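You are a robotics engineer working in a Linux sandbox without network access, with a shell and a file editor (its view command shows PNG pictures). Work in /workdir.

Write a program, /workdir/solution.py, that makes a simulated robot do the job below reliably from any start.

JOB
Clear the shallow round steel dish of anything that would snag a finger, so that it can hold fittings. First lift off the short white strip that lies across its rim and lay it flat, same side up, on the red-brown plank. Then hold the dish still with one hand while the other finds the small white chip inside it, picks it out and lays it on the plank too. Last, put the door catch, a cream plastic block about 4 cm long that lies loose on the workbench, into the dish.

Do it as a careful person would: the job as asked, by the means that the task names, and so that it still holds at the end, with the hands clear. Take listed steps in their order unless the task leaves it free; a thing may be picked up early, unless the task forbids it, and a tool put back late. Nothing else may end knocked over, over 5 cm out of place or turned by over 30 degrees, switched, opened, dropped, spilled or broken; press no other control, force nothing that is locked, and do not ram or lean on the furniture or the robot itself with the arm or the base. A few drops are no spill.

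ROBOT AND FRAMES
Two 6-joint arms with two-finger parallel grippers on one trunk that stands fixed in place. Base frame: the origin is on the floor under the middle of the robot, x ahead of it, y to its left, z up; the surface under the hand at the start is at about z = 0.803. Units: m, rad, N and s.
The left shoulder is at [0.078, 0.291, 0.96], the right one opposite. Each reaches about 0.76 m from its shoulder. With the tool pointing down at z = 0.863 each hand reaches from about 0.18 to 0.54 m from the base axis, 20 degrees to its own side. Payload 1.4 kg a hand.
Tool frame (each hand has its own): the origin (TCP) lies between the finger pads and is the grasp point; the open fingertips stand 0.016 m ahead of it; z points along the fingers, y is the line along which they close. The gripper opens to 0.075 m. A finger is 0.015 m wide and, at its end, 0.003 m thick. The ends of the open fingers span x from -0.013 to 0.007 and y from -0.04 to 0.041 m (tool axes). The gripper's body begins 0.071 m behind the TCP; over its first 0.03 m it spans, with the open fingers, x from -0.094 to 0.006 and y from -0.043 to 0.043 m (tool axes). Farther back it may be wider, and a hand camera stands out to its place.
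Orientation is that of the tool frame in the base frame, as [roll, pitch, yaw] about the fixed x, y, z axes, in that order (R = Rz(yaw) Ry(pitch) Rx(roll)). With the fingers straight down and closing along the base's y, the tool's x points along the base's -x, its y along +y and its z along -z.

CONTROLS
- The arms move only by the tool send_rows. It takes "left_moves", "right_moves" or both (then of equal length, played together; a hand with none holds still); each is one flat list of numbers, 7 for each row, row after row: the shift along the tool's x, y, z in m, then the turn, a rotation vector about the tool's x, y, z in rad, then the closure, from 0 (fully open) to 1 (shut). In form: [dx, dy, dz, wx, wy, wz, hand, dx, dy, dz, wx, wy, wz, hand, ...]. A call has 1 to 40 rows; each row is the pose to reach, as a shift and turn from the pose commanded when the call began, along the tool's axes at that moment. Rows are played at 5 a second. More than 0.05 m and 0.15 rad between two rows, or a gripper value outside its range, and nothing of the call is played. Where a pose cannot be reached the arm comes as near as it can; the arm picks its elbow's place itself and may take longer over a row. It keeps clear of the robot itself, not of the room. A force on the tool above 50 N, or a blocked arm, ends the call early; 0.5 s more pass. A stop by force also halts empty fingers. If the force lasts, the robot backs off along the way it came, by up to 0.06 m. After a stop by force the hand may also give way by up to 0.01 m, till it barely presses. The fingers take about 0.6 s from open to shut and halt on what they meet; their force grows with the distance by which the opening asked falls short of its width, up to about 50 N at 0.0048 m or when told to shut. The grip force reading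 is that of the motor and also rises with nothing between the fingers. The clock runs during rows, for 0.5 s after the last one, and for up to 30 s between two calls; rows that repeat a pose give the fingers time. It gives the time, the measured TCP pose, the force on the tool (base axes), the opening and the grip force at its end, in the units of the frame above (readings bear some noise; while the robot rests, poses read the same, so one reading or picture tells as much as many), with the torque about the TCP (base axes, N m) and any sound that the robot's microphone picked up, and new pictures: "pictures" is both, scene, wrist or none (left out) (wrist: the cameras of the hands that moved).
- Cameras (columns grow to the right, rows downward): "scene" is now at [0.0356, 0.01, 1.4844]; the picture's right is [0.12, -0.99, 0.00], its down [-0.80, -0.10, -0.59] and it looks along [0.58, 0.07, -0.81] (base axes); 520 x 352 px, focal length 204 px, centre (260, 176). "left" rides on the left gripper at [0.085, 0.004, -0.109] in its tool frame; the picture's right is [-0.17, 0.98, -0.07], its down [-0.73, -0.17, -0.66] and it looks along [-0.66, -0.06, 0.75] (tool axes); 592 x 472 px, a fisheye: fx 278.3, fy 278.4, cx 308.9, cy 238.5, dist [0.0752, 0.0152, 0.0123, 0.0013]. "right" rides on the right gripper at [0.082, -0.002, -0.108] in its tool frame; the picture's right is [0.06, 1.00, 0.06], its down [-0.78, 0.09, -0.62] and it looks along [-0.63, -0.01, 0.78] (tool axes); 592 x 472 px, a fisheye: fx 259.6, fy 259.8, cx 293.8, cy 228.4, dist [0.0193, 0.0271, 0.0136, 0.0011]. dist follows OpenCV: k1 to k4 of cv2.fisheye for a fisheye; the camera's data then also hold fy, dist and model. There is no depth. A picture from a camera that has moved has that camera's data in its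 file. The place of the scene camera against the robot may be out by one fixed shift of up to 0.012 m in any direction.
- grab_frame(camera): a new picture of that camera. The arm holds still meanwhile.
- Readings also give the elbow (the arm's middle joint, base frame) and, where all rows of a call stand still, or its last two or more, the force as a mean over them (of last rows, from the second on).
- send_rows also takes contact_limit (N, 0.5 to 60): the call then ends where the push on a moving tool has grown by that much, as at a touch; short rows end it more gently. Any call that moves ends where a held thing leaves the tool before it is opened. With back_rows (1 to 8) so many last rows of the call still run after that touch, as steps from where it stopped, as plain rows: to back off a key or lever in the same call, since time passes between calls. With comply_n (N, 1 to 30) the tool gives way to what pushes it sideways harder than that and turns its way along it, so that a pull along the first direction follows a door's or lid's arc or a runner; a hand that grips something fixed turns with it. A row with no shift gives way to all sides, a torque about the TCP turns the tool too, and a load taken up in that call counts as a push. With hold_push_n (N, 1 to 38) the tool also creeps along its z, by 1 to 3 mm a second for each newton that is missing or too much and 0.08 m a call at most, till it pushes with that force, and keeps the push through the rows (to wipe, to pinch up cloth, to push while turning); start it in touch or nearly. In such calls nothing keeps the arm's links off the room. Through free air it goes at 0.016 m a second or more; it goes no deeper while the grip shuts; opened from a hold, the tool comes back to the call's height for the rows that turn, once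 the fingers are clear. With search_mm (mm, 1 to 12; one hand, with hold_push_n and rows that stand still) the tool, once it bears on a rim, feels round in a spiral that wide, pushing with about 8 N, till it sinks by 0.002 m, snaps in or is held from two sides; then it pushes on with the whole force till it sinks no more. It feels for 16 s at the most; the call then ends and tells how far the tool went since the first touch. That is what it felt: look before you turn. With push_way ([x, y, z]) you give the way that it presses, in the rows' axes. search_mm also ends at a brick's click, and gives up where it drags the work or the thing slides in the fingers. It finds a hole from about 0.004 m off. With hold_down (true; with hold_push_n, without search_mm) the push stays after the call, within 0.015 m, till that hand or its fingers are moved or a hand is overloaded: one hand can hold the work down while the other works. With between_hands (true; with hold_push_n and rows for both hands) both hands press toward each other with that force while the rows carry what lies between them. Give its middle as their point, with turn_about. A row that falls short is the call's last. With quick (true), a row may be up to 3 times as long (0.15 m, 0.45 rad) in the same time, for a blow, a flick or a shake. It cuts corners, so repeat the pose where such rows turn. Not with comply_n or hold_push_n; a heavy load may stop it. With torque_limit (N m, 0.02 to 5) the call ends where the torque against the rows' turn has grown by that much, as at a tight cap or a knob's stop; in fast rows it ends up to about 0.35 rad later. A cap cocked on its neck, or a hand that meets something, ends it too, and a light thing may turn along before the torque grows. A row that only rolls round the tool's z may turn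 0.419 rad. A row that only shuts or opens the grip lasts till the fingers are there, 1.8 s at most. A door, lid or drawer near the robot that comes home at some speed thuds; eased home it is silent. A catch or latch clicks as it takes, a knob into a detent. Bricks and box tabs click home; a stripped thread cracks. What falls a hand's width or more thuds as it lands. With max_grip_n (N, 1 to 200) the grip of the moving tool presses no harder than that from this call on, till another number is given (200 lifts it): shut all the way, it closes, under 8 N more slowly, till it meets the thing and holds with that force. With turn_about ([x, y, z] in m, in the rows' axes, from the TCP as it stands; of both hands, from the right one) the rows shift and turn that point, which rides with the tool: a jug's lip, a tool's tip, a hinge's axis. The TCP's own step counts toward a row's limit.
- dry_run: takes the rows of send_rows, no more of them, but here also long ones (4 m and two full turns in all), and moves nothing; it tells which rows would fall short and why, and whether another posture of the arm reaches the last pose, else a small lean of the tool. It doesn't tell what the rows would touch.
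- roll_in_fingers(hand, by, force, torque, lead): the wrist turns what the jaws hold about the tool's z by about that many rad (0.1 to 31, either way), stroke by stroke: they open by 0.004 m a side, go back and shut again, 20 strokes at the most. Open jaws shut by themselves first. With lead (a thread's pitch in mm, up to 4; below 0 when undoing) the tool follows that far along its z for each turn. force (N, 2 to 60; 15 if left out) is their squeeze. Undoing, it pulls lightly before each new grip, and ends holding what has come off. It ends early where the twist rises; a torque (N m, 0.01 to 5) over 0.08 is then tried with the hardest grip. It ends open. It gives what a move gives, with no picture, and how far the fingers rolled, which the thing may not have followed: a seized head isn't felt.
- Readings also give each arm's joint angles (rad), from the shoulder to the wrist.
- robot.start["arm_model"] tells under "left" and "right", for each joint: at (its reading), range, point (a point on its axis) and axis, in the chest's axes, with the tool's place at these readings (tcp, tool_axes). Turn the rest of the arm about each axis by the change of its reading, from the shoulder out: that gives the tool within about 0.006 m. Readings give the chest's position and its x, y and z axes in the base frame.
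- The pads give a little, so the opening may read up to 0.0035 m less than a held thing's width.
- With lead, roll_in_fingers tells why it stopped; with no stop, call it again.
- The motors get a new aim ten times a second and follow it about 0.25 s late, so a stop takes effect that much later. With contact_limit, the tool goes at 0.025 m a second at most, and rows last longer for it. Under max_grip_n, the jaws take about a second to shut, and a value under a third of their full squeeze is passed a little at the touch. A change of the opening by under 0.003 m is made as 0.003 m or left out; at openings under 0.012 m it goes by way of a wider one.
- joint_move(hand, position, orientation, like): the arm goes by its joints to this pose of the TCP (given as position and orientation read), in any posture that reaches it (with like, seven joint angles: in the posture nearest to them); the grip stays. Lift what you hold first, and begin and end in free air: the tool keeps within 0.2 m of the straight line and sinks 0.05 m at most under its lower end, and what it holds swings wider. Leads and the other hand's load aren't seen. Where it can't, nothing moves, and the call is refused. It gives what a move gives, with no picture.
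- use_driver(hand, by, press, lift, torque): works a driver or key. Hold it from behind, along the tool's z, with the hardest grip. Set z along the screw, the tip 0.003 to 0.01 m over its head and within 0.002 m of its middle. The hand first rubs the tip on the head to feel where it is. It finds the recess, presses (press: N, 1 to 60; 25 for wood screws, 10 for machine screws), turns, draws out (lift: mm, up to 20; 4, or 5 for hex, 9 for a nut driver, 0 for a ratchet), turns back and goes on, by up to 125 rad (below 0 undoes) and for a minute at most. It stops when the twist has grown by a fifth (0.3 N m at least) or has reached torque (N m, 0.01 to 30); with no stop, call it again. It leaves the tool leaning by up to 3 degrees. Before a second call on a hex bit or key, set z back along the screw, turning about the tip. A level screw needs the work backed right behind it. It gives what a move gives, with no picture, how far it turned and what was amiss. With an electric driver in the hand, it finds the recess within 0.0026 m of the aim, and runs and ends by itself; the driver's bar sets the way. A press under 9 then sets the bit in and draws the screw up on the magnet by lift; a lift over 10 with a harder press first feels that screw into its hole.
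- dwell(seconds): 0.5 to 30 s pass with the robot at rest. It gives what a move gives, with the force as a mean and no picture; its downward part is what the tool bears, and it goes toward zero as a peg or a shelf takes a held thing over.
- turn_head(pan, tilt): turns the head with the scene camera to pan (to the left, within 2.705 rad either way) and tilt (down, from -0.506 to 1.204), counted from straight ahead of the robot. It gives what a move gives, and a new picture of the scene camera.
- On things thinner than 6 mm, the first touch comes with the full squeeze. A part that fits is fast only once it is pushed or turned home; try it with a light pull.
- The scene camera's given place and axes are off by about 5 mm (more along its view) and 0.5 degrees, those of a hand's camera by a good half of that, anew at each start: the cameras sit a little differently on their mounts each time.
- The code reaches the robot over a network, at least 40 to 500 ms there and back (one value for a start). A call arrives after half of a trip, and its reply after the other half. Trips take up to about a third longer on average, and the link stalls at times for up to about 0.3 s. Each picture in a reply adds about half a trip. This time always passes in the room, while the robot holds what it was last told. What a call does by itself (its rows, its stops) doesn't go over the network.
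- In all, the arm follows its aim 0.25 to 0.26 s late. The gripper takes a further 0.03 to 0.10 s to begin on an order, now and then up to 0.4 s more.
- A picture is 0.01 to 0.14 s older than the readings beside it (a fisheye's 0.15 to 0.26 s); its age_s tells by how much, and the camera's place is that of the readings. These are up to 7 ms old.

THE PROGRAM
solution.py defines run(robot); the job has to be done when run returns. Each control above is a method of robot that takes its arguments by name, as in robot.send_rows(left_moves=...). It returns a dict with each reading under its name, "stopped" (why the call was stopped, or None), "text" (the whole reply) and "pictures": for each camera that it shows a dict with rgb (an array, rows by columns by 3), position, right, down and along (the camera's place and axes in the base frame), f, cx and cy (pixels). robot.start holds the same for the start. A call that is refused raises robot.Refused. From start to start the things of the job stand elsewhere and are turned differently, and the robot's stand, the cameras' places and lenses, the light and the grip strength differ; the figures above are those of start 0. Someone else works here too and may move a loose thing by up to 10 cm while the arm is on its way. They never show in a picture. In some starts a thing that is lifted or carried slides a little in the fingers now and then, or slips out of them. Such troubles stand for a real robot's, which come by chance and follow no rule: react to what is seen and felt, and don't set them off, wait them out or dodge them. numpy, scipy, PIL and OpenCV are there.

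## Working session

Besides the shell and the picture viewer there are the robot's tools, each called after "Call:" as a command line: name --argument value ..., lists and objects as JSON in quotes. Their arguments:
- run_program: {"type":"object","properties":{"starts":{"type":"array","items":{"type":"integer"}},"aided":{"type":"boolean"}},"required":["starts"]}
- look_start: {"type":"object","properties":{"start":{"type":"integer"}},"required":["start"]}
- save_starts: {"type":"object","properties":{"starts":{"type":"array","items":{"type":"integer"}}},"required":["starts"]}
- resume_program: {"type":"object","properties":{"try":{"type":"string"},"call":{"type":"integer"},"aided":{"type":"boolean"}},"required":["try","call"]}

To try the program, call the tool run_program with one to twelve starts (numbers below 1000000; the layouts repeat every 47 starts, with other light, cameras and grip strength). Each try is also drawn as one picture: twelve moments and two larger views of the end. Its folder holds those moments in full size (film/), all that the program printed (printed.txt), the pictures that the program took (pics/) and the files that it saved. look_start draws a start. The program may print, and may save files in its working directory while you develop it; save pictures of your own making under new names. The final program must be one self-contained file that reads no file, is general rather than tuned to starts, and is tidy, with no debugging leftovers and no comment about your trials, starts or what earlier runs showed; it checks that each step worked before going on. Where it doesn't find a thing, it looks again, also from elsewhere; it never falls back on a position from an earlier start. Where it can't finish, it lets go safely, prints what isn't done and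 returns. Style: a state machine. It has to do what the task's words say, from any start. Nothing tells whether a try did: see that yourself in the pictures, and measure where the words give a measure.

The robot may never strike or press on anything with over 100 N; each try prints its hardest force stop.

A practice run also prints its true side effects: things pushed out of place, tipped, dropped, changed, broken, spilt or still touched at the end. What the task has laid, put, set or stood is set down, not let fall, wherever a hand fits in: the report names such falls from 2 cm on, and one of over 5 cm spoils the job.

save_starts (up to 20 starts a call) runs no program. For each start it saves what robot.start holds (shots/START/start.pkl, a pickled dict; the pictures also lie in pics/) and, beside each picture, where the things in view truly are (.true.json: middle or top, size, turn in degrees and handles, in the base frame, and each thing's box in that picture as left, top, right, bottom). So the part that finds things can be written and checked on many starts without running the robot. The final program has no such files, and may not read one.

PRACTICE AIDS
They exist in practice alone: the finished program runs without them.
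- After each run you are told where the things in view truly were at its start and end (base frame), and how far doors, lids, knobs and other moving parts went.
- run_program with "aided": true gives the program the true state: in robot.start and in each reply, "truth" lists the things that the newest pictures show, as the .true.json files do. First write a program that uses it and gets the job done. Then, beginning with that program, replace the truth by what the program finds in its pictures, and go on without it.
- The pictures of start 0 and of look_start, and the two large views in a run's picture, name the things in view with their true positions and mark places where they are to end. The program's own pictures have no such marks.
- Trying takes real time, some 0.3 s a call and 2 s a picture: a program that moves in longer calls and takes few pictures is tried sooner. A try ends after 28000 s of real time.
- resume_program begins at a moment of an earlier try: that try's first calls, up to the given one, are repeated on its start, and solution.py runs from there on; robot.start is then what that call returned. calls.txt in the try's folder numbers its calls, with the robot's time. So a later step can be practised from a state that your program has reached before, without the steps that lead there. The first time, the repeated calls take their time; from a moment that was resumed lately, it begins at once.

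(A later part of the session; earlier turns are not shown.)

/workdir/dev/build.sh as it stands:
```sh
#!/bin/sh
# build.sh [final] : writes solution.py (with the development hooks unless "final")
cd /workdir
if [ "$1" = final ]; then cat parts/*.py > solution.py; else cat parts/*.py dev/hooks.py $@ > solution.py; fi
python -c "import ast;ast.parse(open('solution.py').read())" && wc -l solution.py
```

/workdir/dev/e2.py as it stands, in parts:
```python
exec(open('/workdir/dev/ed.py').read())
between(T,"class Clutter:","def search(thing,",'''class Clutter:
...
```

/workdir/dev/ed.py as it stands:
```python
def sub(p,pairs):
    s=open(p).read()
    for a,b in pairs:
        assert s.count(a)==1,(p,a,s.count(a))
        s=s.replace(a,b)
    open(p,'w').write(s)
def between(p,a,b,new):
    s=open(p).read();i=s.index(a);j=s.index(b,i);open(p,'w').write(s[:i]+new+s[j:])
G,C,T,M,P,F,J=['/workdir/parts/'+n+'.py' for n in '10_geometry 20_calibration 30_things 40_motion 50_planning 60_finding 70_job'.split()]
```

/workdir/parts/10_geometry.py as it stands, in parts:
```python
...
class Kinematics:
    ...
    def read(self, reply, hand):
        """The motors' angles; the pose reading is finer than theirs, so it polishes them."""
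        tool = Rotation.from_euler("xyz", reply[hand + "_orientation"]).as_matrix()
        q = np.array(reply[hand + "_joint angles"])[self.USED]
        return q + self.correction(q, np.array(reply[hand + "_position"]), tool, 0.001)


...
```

```bash
cd /workdir && cat parts/40_motion.py parts/50_planning.py
```

```text
# ------------------------------------------------------------------ motion

TRAVEL_HEIGHT = 0.06
CARRY_HEIGHT = 0.052


class Trouble(Exception):
    """A step did not work out."""


class Arm:
    """Moves one arm to true poses, allowing for its calibration and the friction of its joints.

    joints and command are the motors' angles, as read and as asked; ways tells on which side of
    their backlash the first two joints rest.
    """

    # How far each joint trails its command (rad), and how much that grows with its load (rad / N m).
    FRICTION = np.array([3.2, 4.5, 5.7, 4.0, 4.6, 4.5]) / 1000
    FRICTION_BY_LOAD = np.array([0, 0.8, 0, 0, 0, 0]) / 1000
    BACKLASH = 0.0025
    END_MARGIN = np.array([0.06, 0.06, 0.22, 0.05, 0.06, 0.08])

    def __init__(self, rig, hand):
        self.rig, self.hand = rig, hand
        self.nominal = rig.calibration.nominal[hand]
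        self.low, self.high = self.nominal.low + self.END_MARGIN, self.nominal.high - self.END_MARGIN
        self.joints = self.command = self.nominal.read(rig.reply, hand)
        self.ways, self.closure = np.zeros(2), 0.0

    def update(self, reply):
        joints = self.nominal.read(reply, self.hand)
        self.ways = np.clip(self.ways + (joints - self.joints)[:2] / self.BACKLASH, -1, 1)
        self.joints = joints

    @property
    def model(self):
        return self.rig.calibration.model(self.hand)

    @property
    def opening(self):
        return self.rig.reply[self.hand + "_grip_width"]

    def loads(self, joints, ways):
        """What bends the joints, in the order of Calibration.LOADED_JOINTS."""
        torque = self.nominal.gravity_torque(joints)
        return np.r_[ways, torque[[1, 3, 4]], np.tanh(torque[4] / 0.05)]

    def friction(self, joints):
        return self.FRICTION + self.FRICTION_BY_LOAD * np.abs(self.nominal.gravity_torque(joints))

    def error(self, joints, ways):
        return self.rig.calibration.joint_error(self.hand, self.loads(joints, ways))

    def true_joints(self):
        return self.joints + self.error(self.joints, self.ways)

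    def motors_for(self, true, ways):
        rough = true - self.error(true, ways)
        return np.clip(true - self.error(rough, ways), self.nominal.low + 0.02, self.nominal.high - 0.02)

    def chain(self):
        return self.model.chain(self.true_joints())

    def pose(self):
        return self.chain()[:2]

    def strain(self, positions, tools):
        """A cost for poses that grows as the elbow straightens, and is endless out of reach."""
        joints = self.model.inverse(positions, tools) - self.error(self.joints, self.ways)
        within = np.all((joints > self.low) & (joints < self.high), -1)
        return np.where(within, (np.maximum(self.low[2] + 0.35 - joints[:, 2], 0) / 0.25) ** 2, np.inf)

    def distance(self, points):
        """Distance from points to the hand, or to an upright wall along the arm and all beyond it."""
        origin, axes, joints, _ = self.chain()
        span, offset = (joints[3] - joints[0])[:2], (points - joints[0])[..., :2]
        beyond = offset @ unit(span) - length_of(span)
        inward = SIDE[self.hand] * offset @ unit(span[::-1] * [1, -1])
        nearest = np.where(beyond > 0, np.hypot(beyond, np.maximum(inward, 0)), inward) - 0.05
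        local = (points - origin) @ axes
        for low, high in HAND_BOXES:
            nearest = np.minimum(nearest, length_of(local - np.clip(local, low, high)))
        return nearest

    def way_to(self, position, tool, step):
        """Poses from here to there, round the arm's base and through the range of its wrist."""
        base = at_height(self.model.points[0], 0)

        def coordinates(point, axes):
            bearing = self.model.bearing_to(point)
            yaw, tilt, lean = tool_angles(axes)
            return np.array([bearing, flat_distance(point, base), point[2], wrap(yaw - bearing), tilt, lean])

        start, end = coordinates(*self.pose()), coordinates(position, tool)
        change = end - start
        travel = np.linalg.norm([change[0] * max(start[1], end[1]), change[1], change[2]])
        turning = np.linalg.norm([change[0] + change[3], change[4], change[5]])
        rows = np.arange(1, int(max(travel / step, turning / min(0.11, 6 * step))) + 6)
        speed = np.minimum(np.minimum(rows / 4, (rows[::-1] / 6) ** 1.5), 1)
        share = np.cumsum(speed) / speed.sum()
        bearing, radius, z, yaw, tilt, lean = (start + np.outer(share, change)).T
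        return base + heading(bearing) * radius[:, None] + np.outer(z, UP), tool_axes(bearing + yaw, tilt, lean)

    def move(self, position, tool, step=0.03, opening=None):
        """Go to a pose; each joint's command leads it by its friction."""
        last, ways, lead, commands = self.true_joints(), self.ways, self.command - self.joints, []
        positions, tools = self.way_to(position, tool, step)
        for wanted, true in zip(positions, self.model.inverse(positions, tools)):
            ways = np.clip(ways + (true - last)[:2] / self.BACKLASH, -1, 1)
            aim = self.motors_for(true, ways)
            height = self.model.pose(aim + self.error(aim, ways))[0][2]
            if height < min(wanted[2] - 0.008, self.rig.bench_z + 0.085):
                raise Trouble(f"the {self.hand} arm has no level way to its next pose")
            friction = self.friction(aim)
            lead, last = np.clip(lead + 4 * (true - last), -friction, friction), true
            commands.append(aim + lead)
        if opening is not None:
            self.closure = self.closure_for(opening)
        self.send(commands + commands[-1:] * 3)

    def raised(self, position, tool, height):
        """The position at which the whole hand is at least so high above the bench."""
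        return at_height(position, max(position[2], self.rig.bench_z + height + hand_drop(tool, self.opening)))

    def rise(self, height=TRAVEL_HEIGHT, step=0.015):
        position, tool = self.pose()
        above = self.raised(position, tool, height)
        if above[2] > position[2] + 0.004:
            self.move(above, tool, step)

    def travel(self, position, tool, opening=FULL_OPENING):
        """Go over the things and round the other arm to a pose, or to above it if it lies among them."""
        self.rise()
        if self.is_parked():
            self.move(*self.gate())
        position = self.raised(position, tool, TRAVEL_HEIGHT)
        passed = posed(hand_points(FULL_OPENING)[0], *self.way_to(position, tool, 0.03))
        if self.rig.other(self).distance(passed).min() < 0.012:
            base, outward = self.model.points[0], turn(0.25 * SIDE[self.hand] * UP)
            for point, axes in (self.pose(), (position, tool)):
                self.cross(base + outward @ (point - base), outward @ axes, opening)
        if self.cross(position, tool, opening):
            self.move(position, tool, 0.015)

    def cross(self, position, tool, opening):
        """Go to a pose or, where tall clutter is in the way, to high above it.  Returns True in that case."""
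        blocked = self.rig.clutter_gap(*self.way_to(position, tool, 0.03)).min() < 0.015
        if blocked:
            self.rise(Clutter.HEIGHT + 0.02)
            position = self.raised(position, tool, Clutter.HEIGHT + 0.02)
        self.move(position, tool, opening=opening)
        return blocked

    def is_parked(self):
        return SIDE[self.hand] * self.model.bearing_to(self.pose()[0]) > 60 * DEG

    def park(self):
        """Swing out to the side, high over the bench and out of the scene camera's way."""
        if not self.is_parked():
            self.travel(*self.gate())
            self.move(np.array([0.17, 0.5 * SIDE[self.hand], 1.0]), tool_axes(55 * DEG * SIDE[self.hand], 10 * DEG))

    def gate(self):
        """The pose, high and straight ahead of the shoulder, between the parking place and the work."""
        return np.array([0.33, 0.29 * SIDE[self.hand], 0.99]), tool_axes(0.0, 15 * DEG)

    def nudge(self, true):
        """Move the command slowly toward these joint angles, taking up most of the friction at once."""
        change = true - self.true_joints()
        ways = np.sign(change) * (np.abs(change) > 0.0008)
        slack = np.maximum(0.7 * self.friction(self.joints) - ways * (self.command - self.joints), 0)
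        aim = self.motors_for(true, np.where(ways[:2], ways[:2], self.ways))
        command = self.command + 0.9 * (aim - self.joints) + ways * slack
        rows = int(length_of(self.model.pose(true)[0] - self.pose()[0]) / 0.003) + 2
        self.send([*np.linspace(self.command + ways * slack, command, rows), *[command] * 3])

    def settle(self, position, tool, tolerance=0.0012):
        """Creep to a pose close by, through free air."""
        true = self.model.inverse(position[None], tool[None])[0]
        position = self.model.pose(true)[0]
        for _ in range(8):
            here, axes = self.pose()
            gap, turning = position - here, turn_vector(tool @ axes.T)
            if max(length_of(gap[:2]), abs(gap[2]) / 1.5, length_of(turning) / 10) < tolerance:
                return
            self.nudge(true)
        if length_of(position - self.pose()[0]) > 0.008:
            raise Trouble(f"the {self.hand} hand does not get to its pose")

    def bears_down(self):
        """Whether the command lies farther below the hand than friction accounts for."""
        here, _, points, axes = self.chain()
        held_back = np.abs(np.cross(axes, here - points)[:, 2]) @ self.friction(self.joints)
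        return self.nominal.pose(self.joints)[0][2] - self.nominal.pose(self.command)[0][2] > held_back + 0.002

    def touch_down(self, position, tool, beyond):
        """Sink step by step onto what lies at a pose, but no farther than so much beyond it."""
        for _ in range(14):
            here, axes = self.pose()
            if here[2] < position[2] - beyond:
                return
            if here[2] > position[2] + 0.007:
                lower, axes = at_height(position, here[2] - 0.005), tool
            else:
                lower = here - 0.003 * UP
            self.nudge(self.model.inverse(lower[None], axes[None])[0])
            if self.pose()[0][2] > (here[2] + lower[2]) / 2 and self.bears_down():
                return

    @staticmethod
    def closure_for(opening):
        return 0.0 if opening >= FULL_OPENING else 1 - opening / 0.076

    def grip(self, opening, force=None):
        """Open or shut the fingers in place.  Returns the opening that they came to."""
        self.closure = self.closure_for(opening)
        self.send([self.command] * (7 if force else 3), **({"max_grip_n": force} if force else {}))
        return self.opening

    def ease_shut(self, opening):
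        """Close step by step, so that a thin thing is met without a jolt."""
        for wider in (0.012, 0.007, 0.0035, 0.0):
            self.grip(opening + wider)

    def send(self, commands, **options):
        fine, last = [], self.command
        for command in np.clip(commands, self.nominal.low + 0.005, self.nominal.high - 0.005):
            (here, axes), (there, tool) = self.nominal.pose(last), self.nominal.pose(command)
            parts = max(np.linalg.norm(there - here) / 0.04, np.linalg.norm(turn_vector(tool @ axes.T)) / 0.12)
            fine.extend(np.linspace(last, command, int(parts) + 2)[1:])
            last = command
        for first in range(0, len(fine), 40):
            here, axes = self.nominal.pose(self.command)
            rows = [np.r_[(there - here) @ axes, turn_vector(axes.T @ tool), self.closure]
                    for there, tool in map(self.nominal.pose, fine[first:first + 40])]
            self.command = fine[first + len(rows) - 1]
            reply = self.rig.call("send_rows", **{self.hand + "_moves": np.ravel(rows).tolist()}, **options)
            if reply["stopped"] or "short by" in reply["text"]:
                self.command = self.joints
                raise Trouble(reply["stopped"] or f"the {self.hand} arm fell short of a pose")


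class Rig:
    """The robot with its calibration, its arms and its cameras."""

    def __init__(self, robot):
        self.robot, self.reply = robot, robot.start
        self.calibration = Calibration(robot.start)
        self.arms = {hand: Arm(self, hand) for hand in HANDS}
        self.clutter = None

    @property
    def bench_z(self):
        return self.calibration.bench_z

    def other(self, arm):
        return self.arms["left" if arm.hand == "right" else "right"]

    def clutter_gap(self, positions, tools):
        """A hand's distance to the tall clutter, in each pose."""
        if self.clutter is None:
            return np.full(len(positions), np.inf)
        return self.clutter.distance(posed(np.vstack(BOX_CORNERS), positions - self.bench_z * UP, tools)).min(1)

    def call(self, control, **arguments):
        self.reply = getattr(self.robot, control)(**arguments)
        for arm in self.arms.values():
            arm.update(self.reply)
        return self.reply

    def picture(self, name):
        """A new view with the robot blanked out.  The first one and the hands' refine the calibration."""
        view = View(name, self.robot.grab_frame(camera=name)["pictures"][name])
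        if name in self.arms:
            arm = self.arms[name]
            view.joints, view.loads, view.opening = arm.joints, arm.loads(arm.joints, arm.ways), arm.opening
        self.calibration.place(view)
        for arm in self.arms.values():
            tcp, tool, joints, _ = arm.chain()
            if arm.hand == name:
                tcp, tool = view.tool_pose
            else:
                cube = np.stack(combinations(*[(-0.04, 0.04)] * 3), -1)
                for start, end in zip(joints[:3], joints[1:4]):
                    view.hide(np.vstack([start + cube, end + cube]), 2)
            rough = arm.hand == name and name not in self.calibration.fingertips
            for part in hand_parts(arm.opening)[:-1 if arm.hand == name else None]:
                view.hide(part @ tool.T + tcp, 14 if rough else 4)
        if name in self.arms or not self.calibration.views:
            self.calibration.add(view)
        return view

    def overview(self):
        """A view of the whole bench, with both arms out of the way."""
        for arm in self.arms.values():
            arm.park()
        return self.picture("scene")


# ---------------------------------------------------------------- planning

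PLATFORM = Block("platform", (0.6, 0.86, 0.07), (0, 0, 0), 0, 0).at((-0.15, 0))

Grasp = namedtuple("Grasp", "arm position tool opening width on_ground thing")


class Planner:
    """Chooses poses that an arm reaches with its hand clear of the things and of the other hand."""

    def __init__(self, rig, things):
        self.rig, self.things = rig, things

    def room(self, arm, positions, tools, opening, ignore=None):
        """The hand's least distance to anything, in each pose; the fingers may touch bench and plank."""
        local, on_finger = hand_points(opening)
        points = posed(local, positions - self.rig.bench_z * UP, tools)
        room = np.where(on_finger, np.inf, points[..., 2])
        if not self.rig.other(arm).is_parked():
            room = np.minimum(room, self.rig.other(arm).distance(points + self.rig.bench_z * UP) - 0.015)
        for thing in [PLATFORM, *self.things.values()]:
            near = (points[..., 2] < thing.top + 0.02) & (thing.name != ignore)
            if thing.name == PLANK.name:
                near &= ~on_finger | (points[..., 2] < thing.top - 0.003)
            room[near] = np.minimum(room[near], thing.distance(points[near]))
        return np.min(room - 0.03 * length_of(local - TIP_CORNERS[0]), axis=1)

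    def ranked(self, arm, positions, tools, cost, opening, ignore=None):
        """Yields the indices of the poses that will do, the cheap and roomy ones first."""
        cost = cost + arm.strain(positions, tools)
        opening, order = np.broadcast_to(opening, cost.shape), np.flatnonzero(np.isfinite(cost))
        cost[order] += (np.maximum(0.045 - self.rig.clutter_gap(positions[order], tools[order]), 0) / 0.01) ** 2
        order = order[np.argsort(cost[order])]
        for first in range(0, len(order), 500):
            batch = order[first:first + 500]
            room = self.room(arm, positions[batch], tools[batch], opening[batch], ignore)
            total = cost[batch] + (np.maximum(0.006 - room, 0) / 0.003) ** 2
            yield from (batch[k] for k in np.argsort(total) if room[k] > 0)

    def view(self, arm, thing, earlier=()):
        """A pose from which the hand's camera looks down on a thing, from another side than before."""
        target = at_height(thing.xy, self.rig.bench_z + thing.top)
        yaw, tilt, lean, aside, distance = combinations(
            degrees(-100, 100, 20), degrees(0, 50, 10), degrees(-45, 45, 15),
            degrees(5, 20, 15), (0.18, 0.21, 0.24, 0.28, 0.33))
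        tools = tool_axes(arm.model.bearing_to(target) + yaw, tilt, lean)
        rays = tools[..., 2] * np.cos(aside)[:, None] - tools[..., 0] * np.sin(aside)[:, None]
        positions = target - rays * distance[:, None] - tools @ self.rig.calibration.mount(arm.hand)[0]
        turning = length_of(arm.model.inverse(positions, tools) - arm.joints)
        cost = (8 * (1 + rays[:, 2]) + 0.5 * turning ** 2 - aside
                + ((distance - 0.19 - 0.25 * thing.size[0]) / 0.06) ** 2)
        for view in earlier:
            cost += 3 * np.maximum(1 - np.linalg.norm(rays - unit(target - view.position), axis=1) / 0.35, 0)
        cost[positions[:, 2] - hand_drop(tools, FULL_OPENING) < self.rig.bench_z + TRAVEL_HEIGHT] = np.inf
        cost[self.rig.clutter_gap(positions, tools) < 0.02] = np.inf
        for k in self.ranked(arm, positions, tools, cost, FULL_OPENING):
            return positions[k], tools[k]
        return None

    def grasp(self, arm, thing):
        """The best grasp with which the thing can also be set down where it belongs."""
        tried = set()
        for grasp in self.grasps(arm, thing):
            attitude = (grasp.width, *np.round(tool_angles(grasp.tool)[1:], 2))
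            if attitude not in tried and self.setting_down(grasp):
                return grasp
            tried.add(attitude)
        return None

    def grasps(self, arm, thing):
        """Yields grasps across a block."""
        length = thing.size[0]
        if thing.is_long:
            choices = (0, 2), degrees(-24, 24, 6), np.linspace(-1, 1, 13) * (length / 2 - 0.012), [0.02]
        else:
            choices = range(4), [0.0], np.linspace(-0.3, 0.3, 5) * thing.size[1], (0.006, 0.009, 0.012, 0.016)
        side, lean, along, gap, skew, tilt = combinations(*choices, degrees(-20, 20, 5), degrees(0, 51, 3))
        width = np.where(side % 2, length, thing.size[1])
        opening = width + gap + 0.012 * np.abs(skew)
        yaw = thing.yaw + side * np.pi / 2
        tools = tool_axes(yaw + skew, tilt, lean)
        spots = at_height(thing.xy, 0) + heading(yaw) * along[:, None]
        top = thing.top + thing.slope * thing.local(spots)[:, 0]
        if thing.is_long:
            ground, depth = self.things.ground(spots), 0.0105
        else:
            ground, depth = np.full(len(spots), thing.foot), 0.017
        level = np.maximum(top - depth, ground)
        pads = np.column_stack(np.broadcast_arrays(0.002, 0, 0.017 - (top - level) / 2))
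        positions = spots - np.einsum("nij,nj->ni", tools, pads)
        positions[:, 2] = self.rig.bench_z + level + tip_drop(tools)
        cost = ((skew / (9 * DEG)) ** 2 + ((tilt - 15 * DEG) / (20 * DEG)) ** 2 + (lean / (8 * DEG)) ** 2
                + (along / (0.25 * length)) ** 2 + (np.maximum(0.016 - gap, 0) / 0.005) ** 2
                + (width - thing.size[1]) / 0.01)
        cost[(level == ground) & (np.abs(lean) > 0.01)] = np.inf
        for k in self.ranked(arm, positions, tools, cost, opening, thing.name):
            middle = spots[k] - heading(yaw[k] + skew[k]) * along[k]
            yield Grasp(arm, positions[k], tools[k], opening[k], width[k], level[k] == ground[k],
                        thing.at(middle, thing.yaw + skew[k], slope=thing.slope))

    def carrying(self, grasp, middles, yaws, height):
        """Poses that bring the grasped thing level to places, it and the hand down to that height."""
        thing = grasp.thing
        turns = (Rotation.from_rotvec(np.multiply.outer(yaws, UP)).as_matrix()
                 @ turn([0, np.arctan(thing.slope), 0]) @ turn([0, 0, -thing.yaw]))
        offsets = turns @ (grasp.position - at_height(thing.xy, self.rig.bench_z + thing.foot))
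        tools = turns @ grasp.tool
        offsets[..., 2] = np.maximum(offsets[..., 2], hand_drop(tools, grasp.width))
        return at_height(middles, self.rig.bench_z + height) + offsets, tools

    def spots_on_plank(self, thing):
        """Middles, yaws and costs of the places on the plank, and their height."""
        plank = self.things[PLANK.name]
        yaws = np.append(degrees(-15, 15, 5), degrees(165, 195, 5)) if thing.is_long else degrees(0, 345, 15)
        along, across, yaw = combinations(np.linspace(-0.16, 0.16, 33), np.linspace(-0.025, 0.025, 5), yaws)
        middles = at_height(plank.xy, 0) + np.outer(along, heading(plank.yaw))
        middles += np.outer(across, heading(plank.yaw + np.pi / 2))
        ends = [middles + sign * heading(plank.yaw + yaw) * thing.size[0] / 2 for sign in (-1, 1)]
        margin = plank.margin(np.array(ends)).min(0) - thing.size[1] / 2
        for other in self.things.values():
            if other.name not in (thing.name, plank.name):
                axis = at_height(np.linspace(*ends, 9), plank.top)
                margin = np.minimum(margin, other.distance(axis).min(0) - thing.size[1] / 2)
        cost = (np.maximum(0.035 - margin, 0) / 0.01) ** 2 + (along / (0.05 if thing.is_long else 0.15)) ** 2
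        return middles, plank.yaw + yaw, np.where(margin > 0.008, cost, np.inf), plank.top

    def spots_in_dish(self, thing):
        """Middles, yaws and costs of the places on the dish's floor, and their height."""
        dish = self.things[DISH.name]
        off, way, yaw = combinations((0, 0.005, 0.01, 0.015), degrees(0, 315, 45), degrees(0, 350, 10))
        middles = at_height(dish.xy, 0) + heading(way) * off[:, None]
        return middles, yaw, (off / 0.007) ** 2, dish.FLOOR

    def setting_down(self, grasp):
        """The grasped thing as it will lie when it is set down where it belongs."""
        arm, thing = grasp.arm, grasp.thing
        inside = self.things[DISH.name] if thing.name == CATCH.name else None
        middles, yaws, cost, foot = self.spots_in_dish(thing) if inside else self.spots_on_plank(thing)
        positions, tools = self.carrying(grasp, middles, yaws, foot)
        ahead = np.arctan2(-tools[:, 1, 0], -tools[:, 0, 0])
        cost = (cost + 0.3 * wrap(ahead - arm.model.bearing_to(positions.T)) ** 2
                + 0.3 * wrap(yaws - thing.yaw) ** 2 + 4 * length_of(middles[:, :2] - thing.xy))
        for k in self.ranked(arm, positions, tools, cost, grasp.width + 0.012, thing.name):
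            return thing.at(middles[k], yaws[k], foot, inside)
        return None

    def hold(self, arm):
        """A pose with the fingers astride the dish's wall, on the side away from the other hand."""
        dish = self.things[DISH.name]
        way, side, tilt = combinations(degrees(77, 181, 26), (-1, 1), degrees(-15, 30, 5))
        outward = heading(way * SIDE[arm.hand])
        tools = tool_axes(way * SIDE[arm.hand] + side * np.pi / 2, tilt, side * dish.SLANT)
        rims = at_height(dish.xy, self.rig.bench_z + dish.top) + outward * (dish.radius - 0.001)
        positions = rims - tools @ [-0.002, 0, 0.003]
        cost = ((way - 100 * DEG) / (25 * DEG)) ** 2 + (tilt / (15 * DEG)) ** 2
        for k in self.ranked(arm, positions, tools, cost, 0.03, dish.name):
            return positions[k], tools[k]
        return None
```

```bash
cd /workdir && cat parts/60_finding.py; 
```

```text
# ----------------------------------------------------------------- finding

BENCH_LOW, BENCH_HIGH = np.array([0.18, -0.55]), np.array([0.76, 0.45])
# Calibration poses of the left hand, mirrored for the right: x, y, height, then yaw, tilt, lean in degrees.
CALIBRATION_POSES = [(0.42, 0.28, 0.18, 0, 8, 0), (0.44, 0.22, 0.12, 35, 5, -12),
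                     (0.45, 0.12, 0.13, -90, 0, 0), (0.50, 0.08, 0.15, -100, 10, 30),
                     (0.52, 0.00, 0.15, -35, 38, 0), (0.46, 0.05, 0.17, -30, 15, 0)]
GOOD_MERIT, FAIR_MERIT = 0.55, 0.28
STRAY = 0.14


class Finder:
    """Keeps track of where the things lie."""

    def __init__(self, rig, planner):
        self.rig, self.planner, self.things = rig, planner, planner.things
        self.recent, self.confirmed = [], set()

    def calibrate(self, arm):
        side = SIDE[arm.hand]
        for x, y, height, yaw, tilt, lean in CALIBRATION_POSES:
            arm.travel(np.array([x, side * y, self.rig.bench_z + height]),
                       tool_axes(side * yaw * DEG, tilt * DEG, side * lean * DEG))
            self.rig.picture(arm.hand)
        self.rig.calibration.see_fingers(arm.hand)

    def without_others(self, view, thing):
        """The view with the other white things blanked out."""
        view = copy.copy(view)
        view.free = view.free.copy()
        for name in self.confirmed - {thing.name, DISH.name, PLANK.name}:
            view.hide(self.things[name].body() + self.rig.bench_z * UP, 1)
        return view

    def spot(self, thing, view, low, high, count, least_merit):
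        """The places between two corners where the view shows the thing, best first."""
        views, clutter, rated = [self.without_others(view, thing)], self.rig.clutter, []
        for merit, found in candidates(thing, views, self.rig.bench_z, low, high, count):
            for _ in range(2):
                rested = self.things.rested(found)
                if abs(rested.foot - found.foot) > 0.001 or abs(rested.slope - found.slope) > 0.01:
                    ray = at_height(found.xy, self.rig.bench_z + found.top) - view.position
                    rested.xy = found.xy + ray[:2] / ray[2] * (rested.foot - found.foot)
                    merit, found = rate(rested, views, self.rig.bench_z)
            if clutter and clutter.covers(at_height(found.xy, found.top)):
                merit -= 0.4
            rated.append((merit, found))
        return [found for merit, found in sorted(rated, key=lambda entry: -entry[0]) if merit > least_merit]

    def spot_around(self, thing, view, xy, reach, least_merit=GOOD_MERIT):
        return self.spot(thing, view, xy - reach, xy + reach, 3, least_merit)

    def spot_anywhere(self, thing, view, least_merit):
        return self.spot(thing, view, BENCH_LOW, BENCH_HIGH, 6, least_merit)

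    def look_at(self, arm, thing, earlier=()):
        pose = self.planner.view(arm, thing, earlier)
        if pose is None:
            return None
        arm.travel(*pose)
        self.recent.append(self.rig.picture(arm.hand))
        return self.recent[-1]

    def shows_well(self, view, thing):
        middle = at_height(thing.xy, self.rig.bench_z + thing.top)
        ray = middle - view.position
        return length_of(ray) < 0.3 and unit(ray)[2] < -0.8 and view.sees(middle)

    def examine(self, arm, thing, patience):
        """The thing as measured from two sides with the hand's camera; None if too many looks miss it."""
        ready = [view for view in self.recent[-2:] if view.name == arm.hand and self.shows_well(view, thing)]
        tried, good, misses = [], [], 0
        while len(good) < 2:
            fresh = not ready
            view = self.look_at(arm, thing, tried) if fresh else ready.pop()
            if view is None:
                return None
            tried.append(view)
            places = self.spot_around(thing, view, thing.xy, 0.01 if good else 0.04)
            if places:
                thing = places[0]
                good.append(self.without_others(view, thing))
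            elif fresh:
                misses += 1
                if misses > patience + len(good):
                    return None
        return fit(thing, good, self.rig.bench_z)

    def guesses(self, arm, kind):
        """Yields places to examine: where the thing was, what shows around there, then all the bench."""
        last = self.things.get(kind.name)
        if last:
            yield self.things.rested(last)
            if self.recent:
                yield from self.spot_around(kind, self.recent[-1], last.xy, STRAY, FAIR_MERIT)
        arm.park()
        yield from self.spot_anywhere(kind, self.rig.picture("scene"), FAIR_MERIT)
        for y, x in itertools.product(SIDE[arm.hand] * np.array([0.3, 0.15, 0.0, -0.1]), (0.4, 0.55)):
            view = self.look_at(arm, PLANK.at((x, y)))
            if view:
                yield from self.spot_around(kind, view, np.array([x, y]), STRAY)

    def find(self, arm, kind):
        for guess in self.guesses(arm, kind):
            found = self.examine(arm, guess, patience=2 if guess.inside else 1)
            if found:
                self.things[kind.name] = self.things.rested(found)
                self.confirmed.add(kind.name)
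                return self.things[kind.name]
        raise Trouble(f"the {kind.name} was not found")

    def has_moved(self, arm, support):
        """Whether a new picture shows the dish or the plank in another place, which is then noted.

        The plank's ends lie outside what a hand's camera sees well, so the scene camera watches it.
        """
        view, last = self.rig.picture("scene" if support is PLANK else arm.hand), self.things[support.name]
        places = [] if self.still_there(support, view) else self.spot_around(last, view, last.xy, STRAY)
        if places:
            self.things[support.name] = places[0]
        return bool(places)

    def still_there(self, kind, view):
        """False if the view shows the thing's known place without it."""
        thing, views = self.things[kind.name], [self.without_others(view, kind)]
        quality, seen = agreement(thing, views, self.rig.bench_z)
        if seen < 0.3 or quality > FAIR_MERIT:
            return True
        fitted = fit(thing, views, self.rig.bench_z)
        return agreement(fitted, views, self.rig.bench_z)[0] > FAIR_MERIT and flat_distance(fitted.xy, thing.xy) < 0.006
```

```bash
cd /workdir && cat parts/70_job.py; cat dev/hooks.py
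```

```text
# --------------------------------------------------------------------- job

Step = namedtuple("Step", "kind hand support wording")
STEPS = (Step(STRIP, "right", PLANK, "lay the strip on the plank"),
         Step(CHIP, "right", PLANK, "lay the chip on the plank while the dish is held"),
         Step(CATCH, "left", DISH, "put the door catch into the dish"))
GRIP_FORCE = 25
WALL_OPENING = 0.03
MOST_VISITS = 10


class Job:
    """The state machine.  Each state is a method that returns the next one or raises Trouble."""

    def __init__(self, robot):
        self.rig, self.things = Rig(robot), Bench()
        self.planner = Planner(self.rig, self.things)
        self.finder = Finder(self.rig, self.planner)
        self.steadying = self.rig.arms["left"]
        self.step = self.grasp = self.goal = self.doubted = None
        self.holding_dish, self.to_do = False, list(STEPS)

    @property
    def arm(self):
        return self.rig.arms[self.step.hand]

    def run(self):
        state, visits = self.calibrate, Counter()
        while state:
            visits[state, self.step] += 1
            if visits[state, self.step] > MOST_VISITS:
                state = self.give_up
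            try:
                state = state()
            except (Trouble, self.rig.robot.Refused) as trouble:
                print(f"{state.__name__}: {trouble}")
                state = self.recover

    # The states

    def calibrate(self):
        for arm in self.rig.arms.values():
            arm.rise(0.15)
        self.rig.call("turn_head", pan=0.0, tilt=1.0)
        self.rig.overview()
        for arm in self.rig.arms.values():
            self.finder.calibrate(arm)
            arm.park()
        return self.survey

    def survey(self):
        view = self.rig.overview()
        for kind in (PLANK, DISH):
            places = self.finder.spot_anywhere(kind, view, GOOD_MERIT)
            self.things[kind.name] = places[0] if places else self.finder.find(self.rig.arms["right"], kind)
        plank, dish = self.things[PLANK.name], self.things[DISH.name]
        plank.usual = plank.size
        self.rig.clutter = Clutter(view, self.rig.bench_z, (plank, dish))
        self.things[STRIP.name], self.things[CHIP.name] = STRIP.at(dish.xy), CHIP.at(dish.xy)
        return self.choose_step

    def choose_step(self):
        self.step = self.to_do[0] if self.to_do else None
        needs_hold = self.step is not None and self.step.kind is CHIP
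        if needs_hold != self.holding_dish:
            return self.hold_dish if needs_hold else self.free_dish
        return self.locate if self.step else self.review

    def hold_dish(self):
        arm = self.steadying
        self.arm.travel(*self.arm.gate())
        self.finder.find(arm, DISH)
        pose = self.planner.hold(arm)
        if pose is None:
            raise Trouble("the dish's rim is out of reach")
        position, tool = pose
        approach = 0.022 * tool[:, 2]
        arm.travel(position - approach, tool, WALL_OPENING)
        self.last_look(arm, DISH)
        arm.move(position - approach, tool, 0.015)
        arm.settle(position - approach, tool, 0.002)
        self.holding_dish = True
        arm.settle(position, tool)
        arm.ease_shut(0.0015)
        if not self.dish_is_pinched():
            raise Trouble("the dish's wall is not in the fingers")
        return self.locate

    def free_dish(self):
        self.holding_dish = False
        self.steadying.grip(WALL_OPENING)
        position, tool = self.steadying.pose()
        self.steadying.move(position - 0.025 * tool[:, 2], tool, 0.01)
        self.steadying.rise()
        self.finder.recent.clear()
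        return self.choose_step

    def locate(self):
        """Find the step's thing.  The step is done when it is seen lying where it belongs."""
        if not self.holding_dish:
            self.rig.other(self.arm).park()
        last = self.things.get(self.step.kind.name)
        if last and self.things[PLANK.name].margin(last.xy) > 0:
            self.finder.has_moved(self.arm, PLANK)
        else:
            self.finder.find(self.arm, DISH)
        if self.lies_in_place(self.finder.find(self.arm, self.step.kind)):
            self.to_do.remove(self.step)
            return self.choose_step
        return self.take

    def take(self):
        arm, thing = self.arm, self.things[self.step.kind.name]
        grasp = self.planner.grasp(arm, thing)
        if grasp is None:
            raise Trouble(f"there is no way to grasp the {thing.name}")
        position, tool = grasp.position, grasp.tool
        arm.travel(position, tool, grasp.opening)
        self.last_look(arm, thing.inside or thing)
        if self.holding_dish and not self.dish_is_pinched():
            raise Trouble("the dish is no longer held")
        above = arm.raised(position, tool, thing.top + 0.01)
        arm.move(above, tool, 0.015)
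        arm.settle(above, tool)
        if grasp.on_ground:
            arm.touch_down(position, tool, 0.012)
        else:
            arm.settle(position, tool)
        arm.grip(0.0, GRIP_FORCE)
        self.grasp = grasp._replace(position=at_height(grasp.position, arm.pose()[0][2]))
        self.check_grip()
        return self.carry

    def carry(self):
        """Lift the thing and bring it over its place; look whether that place is still there."""
        arm, grasp = self.arm, self.grasp
        carried = self.carried_thing()
        lifted = self.planner.carrying(grasp, carried.xy, carried.yaw, CARRY_HEIGHT)
        arm.move(*lifted, 0.01)
        arm.settle(*lifted, 0.004)
        self.check_grip()
        self.goal = self.planner.setting_down(grasp)
        if self.goal is None:
            raise Trouble(f"there is no place for the {carried.name} within reach")
        arm.move(*self.planner.carrying(grasp, self.goal.xy, self.goal.yaw, CARRY_HEIGHT), 0.02)
        self.check_grip()
        self.things[carried.name] = self.goal.at(self.goal.xy, foot=CARRY_HEIGHT)
        return self.carry if self.finder.has_moved(arm, self.step.support) else self.set_down

    def set_down(self):
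        arm, goal = self.arm, self.goal
        position, tool = self.planner.carrying(self.grasp, goal.xy, goal.yaw, goal.foot)
        arm.move(position + 0.01 * UP, tool, 0.01)
        arm.touch_down(position, tool, 0.001)
        self.grasp, self.things[goal.name] = None, goal
        arm.grip(arm.opening + 0.012)
        arm.rise(step=0.01)
        return self.locate

    def review(self):
        """With the hands out of the way, see that all still lies where it was put."""
        view = self.rig.overview()
        self.to_do = [step for step in STEPS
                      if not all(self.finder.still_there(kind, view) for kind in (step.kind, step.support))]
        if self.to_do:
            self.finder.recent.clear()
            return self.choose_step
        print("Done: the strip and the chip lie on the plank, the door catch in the dish.")
        return None

    def recover(self):
        """After a trouble: go on with what is still in the fingers, else draw the hands up and look anew."""
        self.finder.recent.clear()
        if self.grasp and self.has_grip():
            return self.carry
        if self.grasp:
            self.things[self.grasp.thing.name] = self.carried_thing()
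            self.finder.confirmed.discard(self.grasp.thing.name)
            opening, self.grasp = self.grasp.opening, None
            if self.arm.opening > 0.002:
                self.arm.grip(max(opening, self.arm.opening + 0.006))
        for arm in self.rig.arms.values():
            if arm is not self.steadying or not self.holding_dish:
                arm.rise()
        if self.holding_dish and not self.dish_is_pinched():
            return self.free_dish
        if len(self.rig.calibration.fingertips) < len(HANDS):
            return self.calibrate
        return self.choose_step if self.rig.clutter else self.survey

    def give_up(self):
        """Put down what is held, clear the hands and say what is left."""
        actions = [self.put_down_here] * bool(self.grasp) + [self.free_dish] * self.holding_dish
        for action in actions + [arm.park for arm in self.rig.arms.values()]:
            try:
                action()
            except (Trouble, self.rig.robot.Refused) as trouble:
                print(f"give_up: {trouble}")
        print("Not done:", "; ".join(step.wording for step in self.to_do) or "the last look at the work")

    # What the states are made of

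    def last_look(self, arm, kind):
        """Stop if the thing seems gone, unless it seemed so before and was then found in the same place."""
        self.finder.recent.clear()
        thing, doubted = self.things[kind.name], self.doubted
        self.doubted = None if self.finder.still_there(kind, self.rig.picture(arm.hand)) else thing
        if self.doubted and not (doubted and flat_distance(doubted.xy, thing.xy) < 0.004):
            raise Trouble(f"the {kind.name} is no longer where it was")

    def dish_is_pinched(self):
        return self.steadying.opening > 0.0018 and self.rig.reply[self.steadying.hand + "_grasp_force"] > 2

    def has_grip(self):
        return -0.006 < self.arm.opening - self.grasp.width < 0.008 and self.arm.closure == 1

    def check_grip(self):
        if not self.has_grip():
            raise Trouble(f"the {self.grasp.thing.name} is not in the fingers")

    def carried_thing(self):
        """The grasped thing, as far as the hand has taken it."""
        thing, (position, tool) = self.grasp.thing, self.arm.pose()
        turned = tool @ self.grasp.tool.T
        middle = position + turned @ (at_height(thing.xy, self.rig.bench_z + thing.foot) - self.grasp.position)
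        return thing.at(middle, angle_about(UP, heading(0.0), turned @ heading(thing.yaw)))

    def put_down_here(self):
        self.goal = self.things.rested(self.carried_thing())
        self.set_down()

    def lies_in_place(self, thing):
        if thing.name == CHIP.name and self.things[STRIP.name].margin(thing.outline()[0]).max() > -0.002:
            return False
        return self.things[self.step.support.name].margin(thing.body()).min() > 0.004


def run(robot):
    Job(robot).run()


# ======== development hooks (never part of the final file)
import pickle, time, traceback
np.set_printoptions(precision=1, suppress=True, linewidth=200)
DEV = dict(log=[], views=[], calls=[], truth={}, n=0, events=[], rig=None)
def say(*a): DEV['log'].append(' '.join(str(x) for x in a))
def tdesc(t): return '%s xy %s yaw %.1f size %s foot %.1f slope %.2f' % (t.name, t.xy * 1000, t.yaw / DEG, t.size * 1000, t.foot * 1000, t.slope)
def terr(t):
    T = DEV['truth'].get(t.name.split()[-1])
    return '' if T is None else ' ERR %s yaw %.1f' % ((t.xy - T['centre'][:2]) * 1000, wrap(t.yaw / DEG - T['yaw'], 90))
class Rec:
    def __init__(s, robot): s.r, s.start, s.Refused = robot, robot.start, robot.Refused; s.note(robot.start)
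    def note(s, r):
        T = r.get('truth') or []
        for t in (T['things'] if isinstance(T, dict) else T):
            k = t['name'].split()[-1]
            if t['name'] not in ('short trim strip', 'hardwood plank', 'steel parts dish', 'plastic chip', 'door catch'): continue
            old = DEV['truth'].get(k)
            if old is None or any(old[f] != t[f] for f in ('centre', 'yaw', 'tilt')): say('      TRUTH', k, t['centre'], t['yaw'], 'tilt', t['tilt'], t['foot_top_z'], t['size'] if old is None else '')
            DEV['truth'][k] = t
    def __getattr__(s, n):
        f = getattr(s.r, n)
        def g(**k):
            DEV['n'] += 1
            r = f(**k); s.note(r)
            DEV['calls'].append((n, k, {a: b for a, b in r.items() if a != 'pictures'}))
            nt = [l for l in r['text'].split('\n') if l and not l.startswith(('left_', 'right_', 'chest', 'head', 'time')) and 'joints allow' not in l]
            if nt and n != 'grab_frame': say('   #%d NOTE' % DEV['n'], r.get('stopped'), nt)
            return r
        return g
def wrap_method(cls, name, after):
    f = getattr(cls, name)
    def g(self, *a, **k):
        out = f(self, *a, **k); after(self, out, *a, **k); return out
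    g.__name__ = name
    setattr(cls, name, g)
def _moved(tag):
    def after(arm, out, position, tool, *a, **k):
        p, R = arm.pose(); r = arm.rig.reply
        say('   #%d %s %s to %s h %.1f ang %s err %s %s F %s w %.1f t %.0f' % (DEV['n'], tag, arm.hand[0], position[:2] * 1000, (position[2] - tip_drop(tool) - arm.rig.bench_z) * 1000, tool_angles(tool) / DEG, (p - position) * 1000, turn_vector(R @ tool.T) / DEG, r[arm.hand + '_ft_force'], arm.opening * 1000, r['time_s']))
    return after
wrap_method(Arm, 'move', _moved('move')); wrap_method(Arm, 'settle', _moved('settle')); wrap_method(Arm, 'touch_down', _moved('touch'))
wrap_method(Arm, 'grip', lambda arm, out, *a, **k: say('   #%d grip' % DEV['n'], arm.hand[0], np.round(a, 4).tolist(), 'w %.1f' % (arm.opening * 1000), 'gf', arm.rig.reply[arm.hand + '_grasp_force'], 'F', arm.rig.reply[arm.hand + '_ft_force'], 'at', arm.pose()[0] * 1000))
_send = Arm.send
def send(arm, commands, **k):
    before = (arm.joints, arm.command)
    try: _send(arm, commands, **k)
    finally: DEV['events'].append(('send', DEV['n'], arm.hand, *before, np.array(commands), arm.joints, arm.nominal.gravity_torque(arm.joints)))
Arm.send = send
def _pic(rig, v, name, *a, **k):
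    c = rig.calibration; DEV['rig'] = rig; v.number = DEV['n']; v.truth = dict(DEV['truth']); DEV['views'].append(v)
    ties = sum(len(r[0]) for p, r in c.matches.items() if c.views[p[0]] is v)
    say('   #%d pic' % DEV['n'], name, 'ties', ties, 'bench %.1f' % (c.bench_z * 1000), '' if name == 'scene' else 'play %s' % np.round(np.ones(6) * v.play / DEG, 2).tolist())
wrap_method(Rig, 'picture', _pic)
_candidates = candidates
def candidates(thing, views, *a, **k):
    out = _candidates(thing, views, *a, **k)
    say('      cand', [v.number for v in views], thing.name, ' | '.join('%.2f %s %.0f f%.0f' % (m, np.round(t.xy * 1000), t.yaw / DEG, t.foot * 1000) for m, t in out))
    return out
def _found(f, t, arm, kind, *a, **k):
    say('   FOUND', tdesc(t), terr(t)); DEV['events'].append(('found', DEV['n'], dict(vars(t), inside=None)))
wrap_method(Finder, 'find', _found)
def _still(f, out, kind, view):
    t = f.things[kind.name]; s = fit(t, [view], f.rig.bench_z)
    say('      still', kind.name, out, 'before %.2f %.2f after %.2f %.2f' % (*agreement(t, [view], f.rig.bench_z), *agreement(s, [view], f.rig.bench_z)), 'shift', (s.xy - t.xy) * 1000)
wrap_method(Finder, 'still_there', _still)
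def _state(name):
    f = getattr(Job, name)
    def g(self):
        say('== %s %s call %d cpu %.0f' % (name, self.step and self.step.kind.name, DEV['n'], time.process_time()))
        try: return f(self)
        except Exception as e: say('!! TROUBLE', name, repr(e)); raise
    g.__name__ = name
    setattr(Job, name, g)
for _n in 'calibrate survey hold_dish free_dish locate take carry set_down review recover give_up'.split():
    if hasattr(Job, _n): _state(_n)
_run = run
def run(robot):
    try: _run(Rec(robot))
    except Exception: say(traceback.format_exc()); print(traceback.format_exc()[-600:])
    finally:
        open('dev.txt', 'w').write('\n'.join(DEV['log']) + '\n')
        keep = lambda v: {k: (np.packbits(x) if k == 'free' else x) for k, x in vars(v).items() if k not in ('rgb', 'logs')}
        c = DEV['rig'] and DEV['rig'].calibration
        pickle.dump(dict(views=[keep(v) for v in DEV['views']], calls=DEV['calls'], events=DEV['events'], values=c and c.values), open('dev.pkl', 'wb'))
```

```bash
cd /workdir && python - <<'E'
exec(open('dev/ed.py').read())
sub(J,[("self.steadying.opening > 0.0018","self.steadying.opening > 0.0009")])
E
dev/build.sh; cat dev/sum.py; cat dev/t32.py; ls runs | tail -20
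```

```text
1798 solution.py
# one-line statistics of runs: python dev/sum.py 011
from lib import *
np.set_printoptions(precision=0)
for f in sorted(glob.glob('/workdir/runs/%s*/dev.txt'%sys.argv[1]),key=lambda f:(f[14:17],int(f.split('start')[1].split('/')[0]))):
    L=open(f).read().split('\n');T={};out=[];st='';mark={};low=[]
    for l in L:
        w=l.split()
        if not w: continue
        if w[0]=='TRUTH': T[w[1]]=(np.array(eval(l[l.index('['):l.index(']')+1]))*1000,int(w[w.index('tilt')+1]))
        if w[0]=='==':
            if st=='hold_dish' and 'dish' in T: out.append('hold%s t%d'%(T['dish'][0]-mark['dish'][0],T['dish'][1]))
            if st=='take' and what in T and what in mark: out.append('take-%s%s t%d w%s'%(what,T[what][0]-mark[what][0],T[what][1],lastw))
            if st=='set_down' and what in T and 'pre' in mark: out.append('fall%d'%(mark['pre'][2]-T[what][0][2]))
            st=w[1];what=w[w.index('call')-1];mark=dict(T);lastw=''
        if len(w)>1 and w[1]=='touch' and what in T: mark['pre']=T[what][0]
        if len(w)>1 and w[1]=='grip': lastw=w[w.index('w')+1]
        if w[0]=='still':
            k=w.index('before')
            if float(w[k+1])<.5: low.append('%s:%s/%s/%s'%(w[k-2],w[k+1],w[k+4],w[k+2]))
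    print(f[14:].split('/')[0],' '.join(out).replace('. ',' ').replace('.]',']').replace('  ',' ').replace('[ ','['),'LOW',*low)
exec(open('/workdir/dev/lib.py').read())
# recalibrate offline; the given view gets a loose play and a wide reach
name=sys.argv[1];loose=[int(a) for a in sys.argv[2:]]
D=load_run(name);s=int(name.split('start')[1])
c=Calibration(pickle.load(open(f'/workdir/shots/{s}/start.pkl','rb')));n={'left':0,'right':0}
for k,v in D['V'].items():
    if v.name=='scene' and c.views: continue
    c.place(v);p0=v.tool_pose if v.name in n else None
    if k in loose:
        c.views.append(v);c.values,c.mean=np.r_[c.values,np.zeros(6)],np.r_[c.mean,np.zeros(6)];c.spread=np.r_[c.spread,np.ones(6)*2*DEG]
        c.tie(len(c.views)-1,22);t=c.tie(len(c.views)-1,6)
    else: t=c.add(v)
    if v.name in n:
        n[v.name]+=1
        if n[v.name]==6:c.see_fingers(v.name)
        if v.name=='left': e=c.of_arm('left');print(k,t,'dp',(v.tool_pose[0]-p0[0])*1000,'dR',turn_vector(v.tool_pose[1]@p0[1].T)/DEG,'play',v.play/DEG,'z %.1f'%(c.bench_z*1000),e.offsets/DEG,e.base[:3]*1000,e.camera[:3]*1000)
010_start0
010_start20
010_start22
010_start7
011_start10
011_start2
011_start20
011_start4
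011_start5
011_start6
011_start8
011_start9
012_start11
012_start12
012_start15
012_start16
012_start17
012_start2
012_start5
012_start6
```

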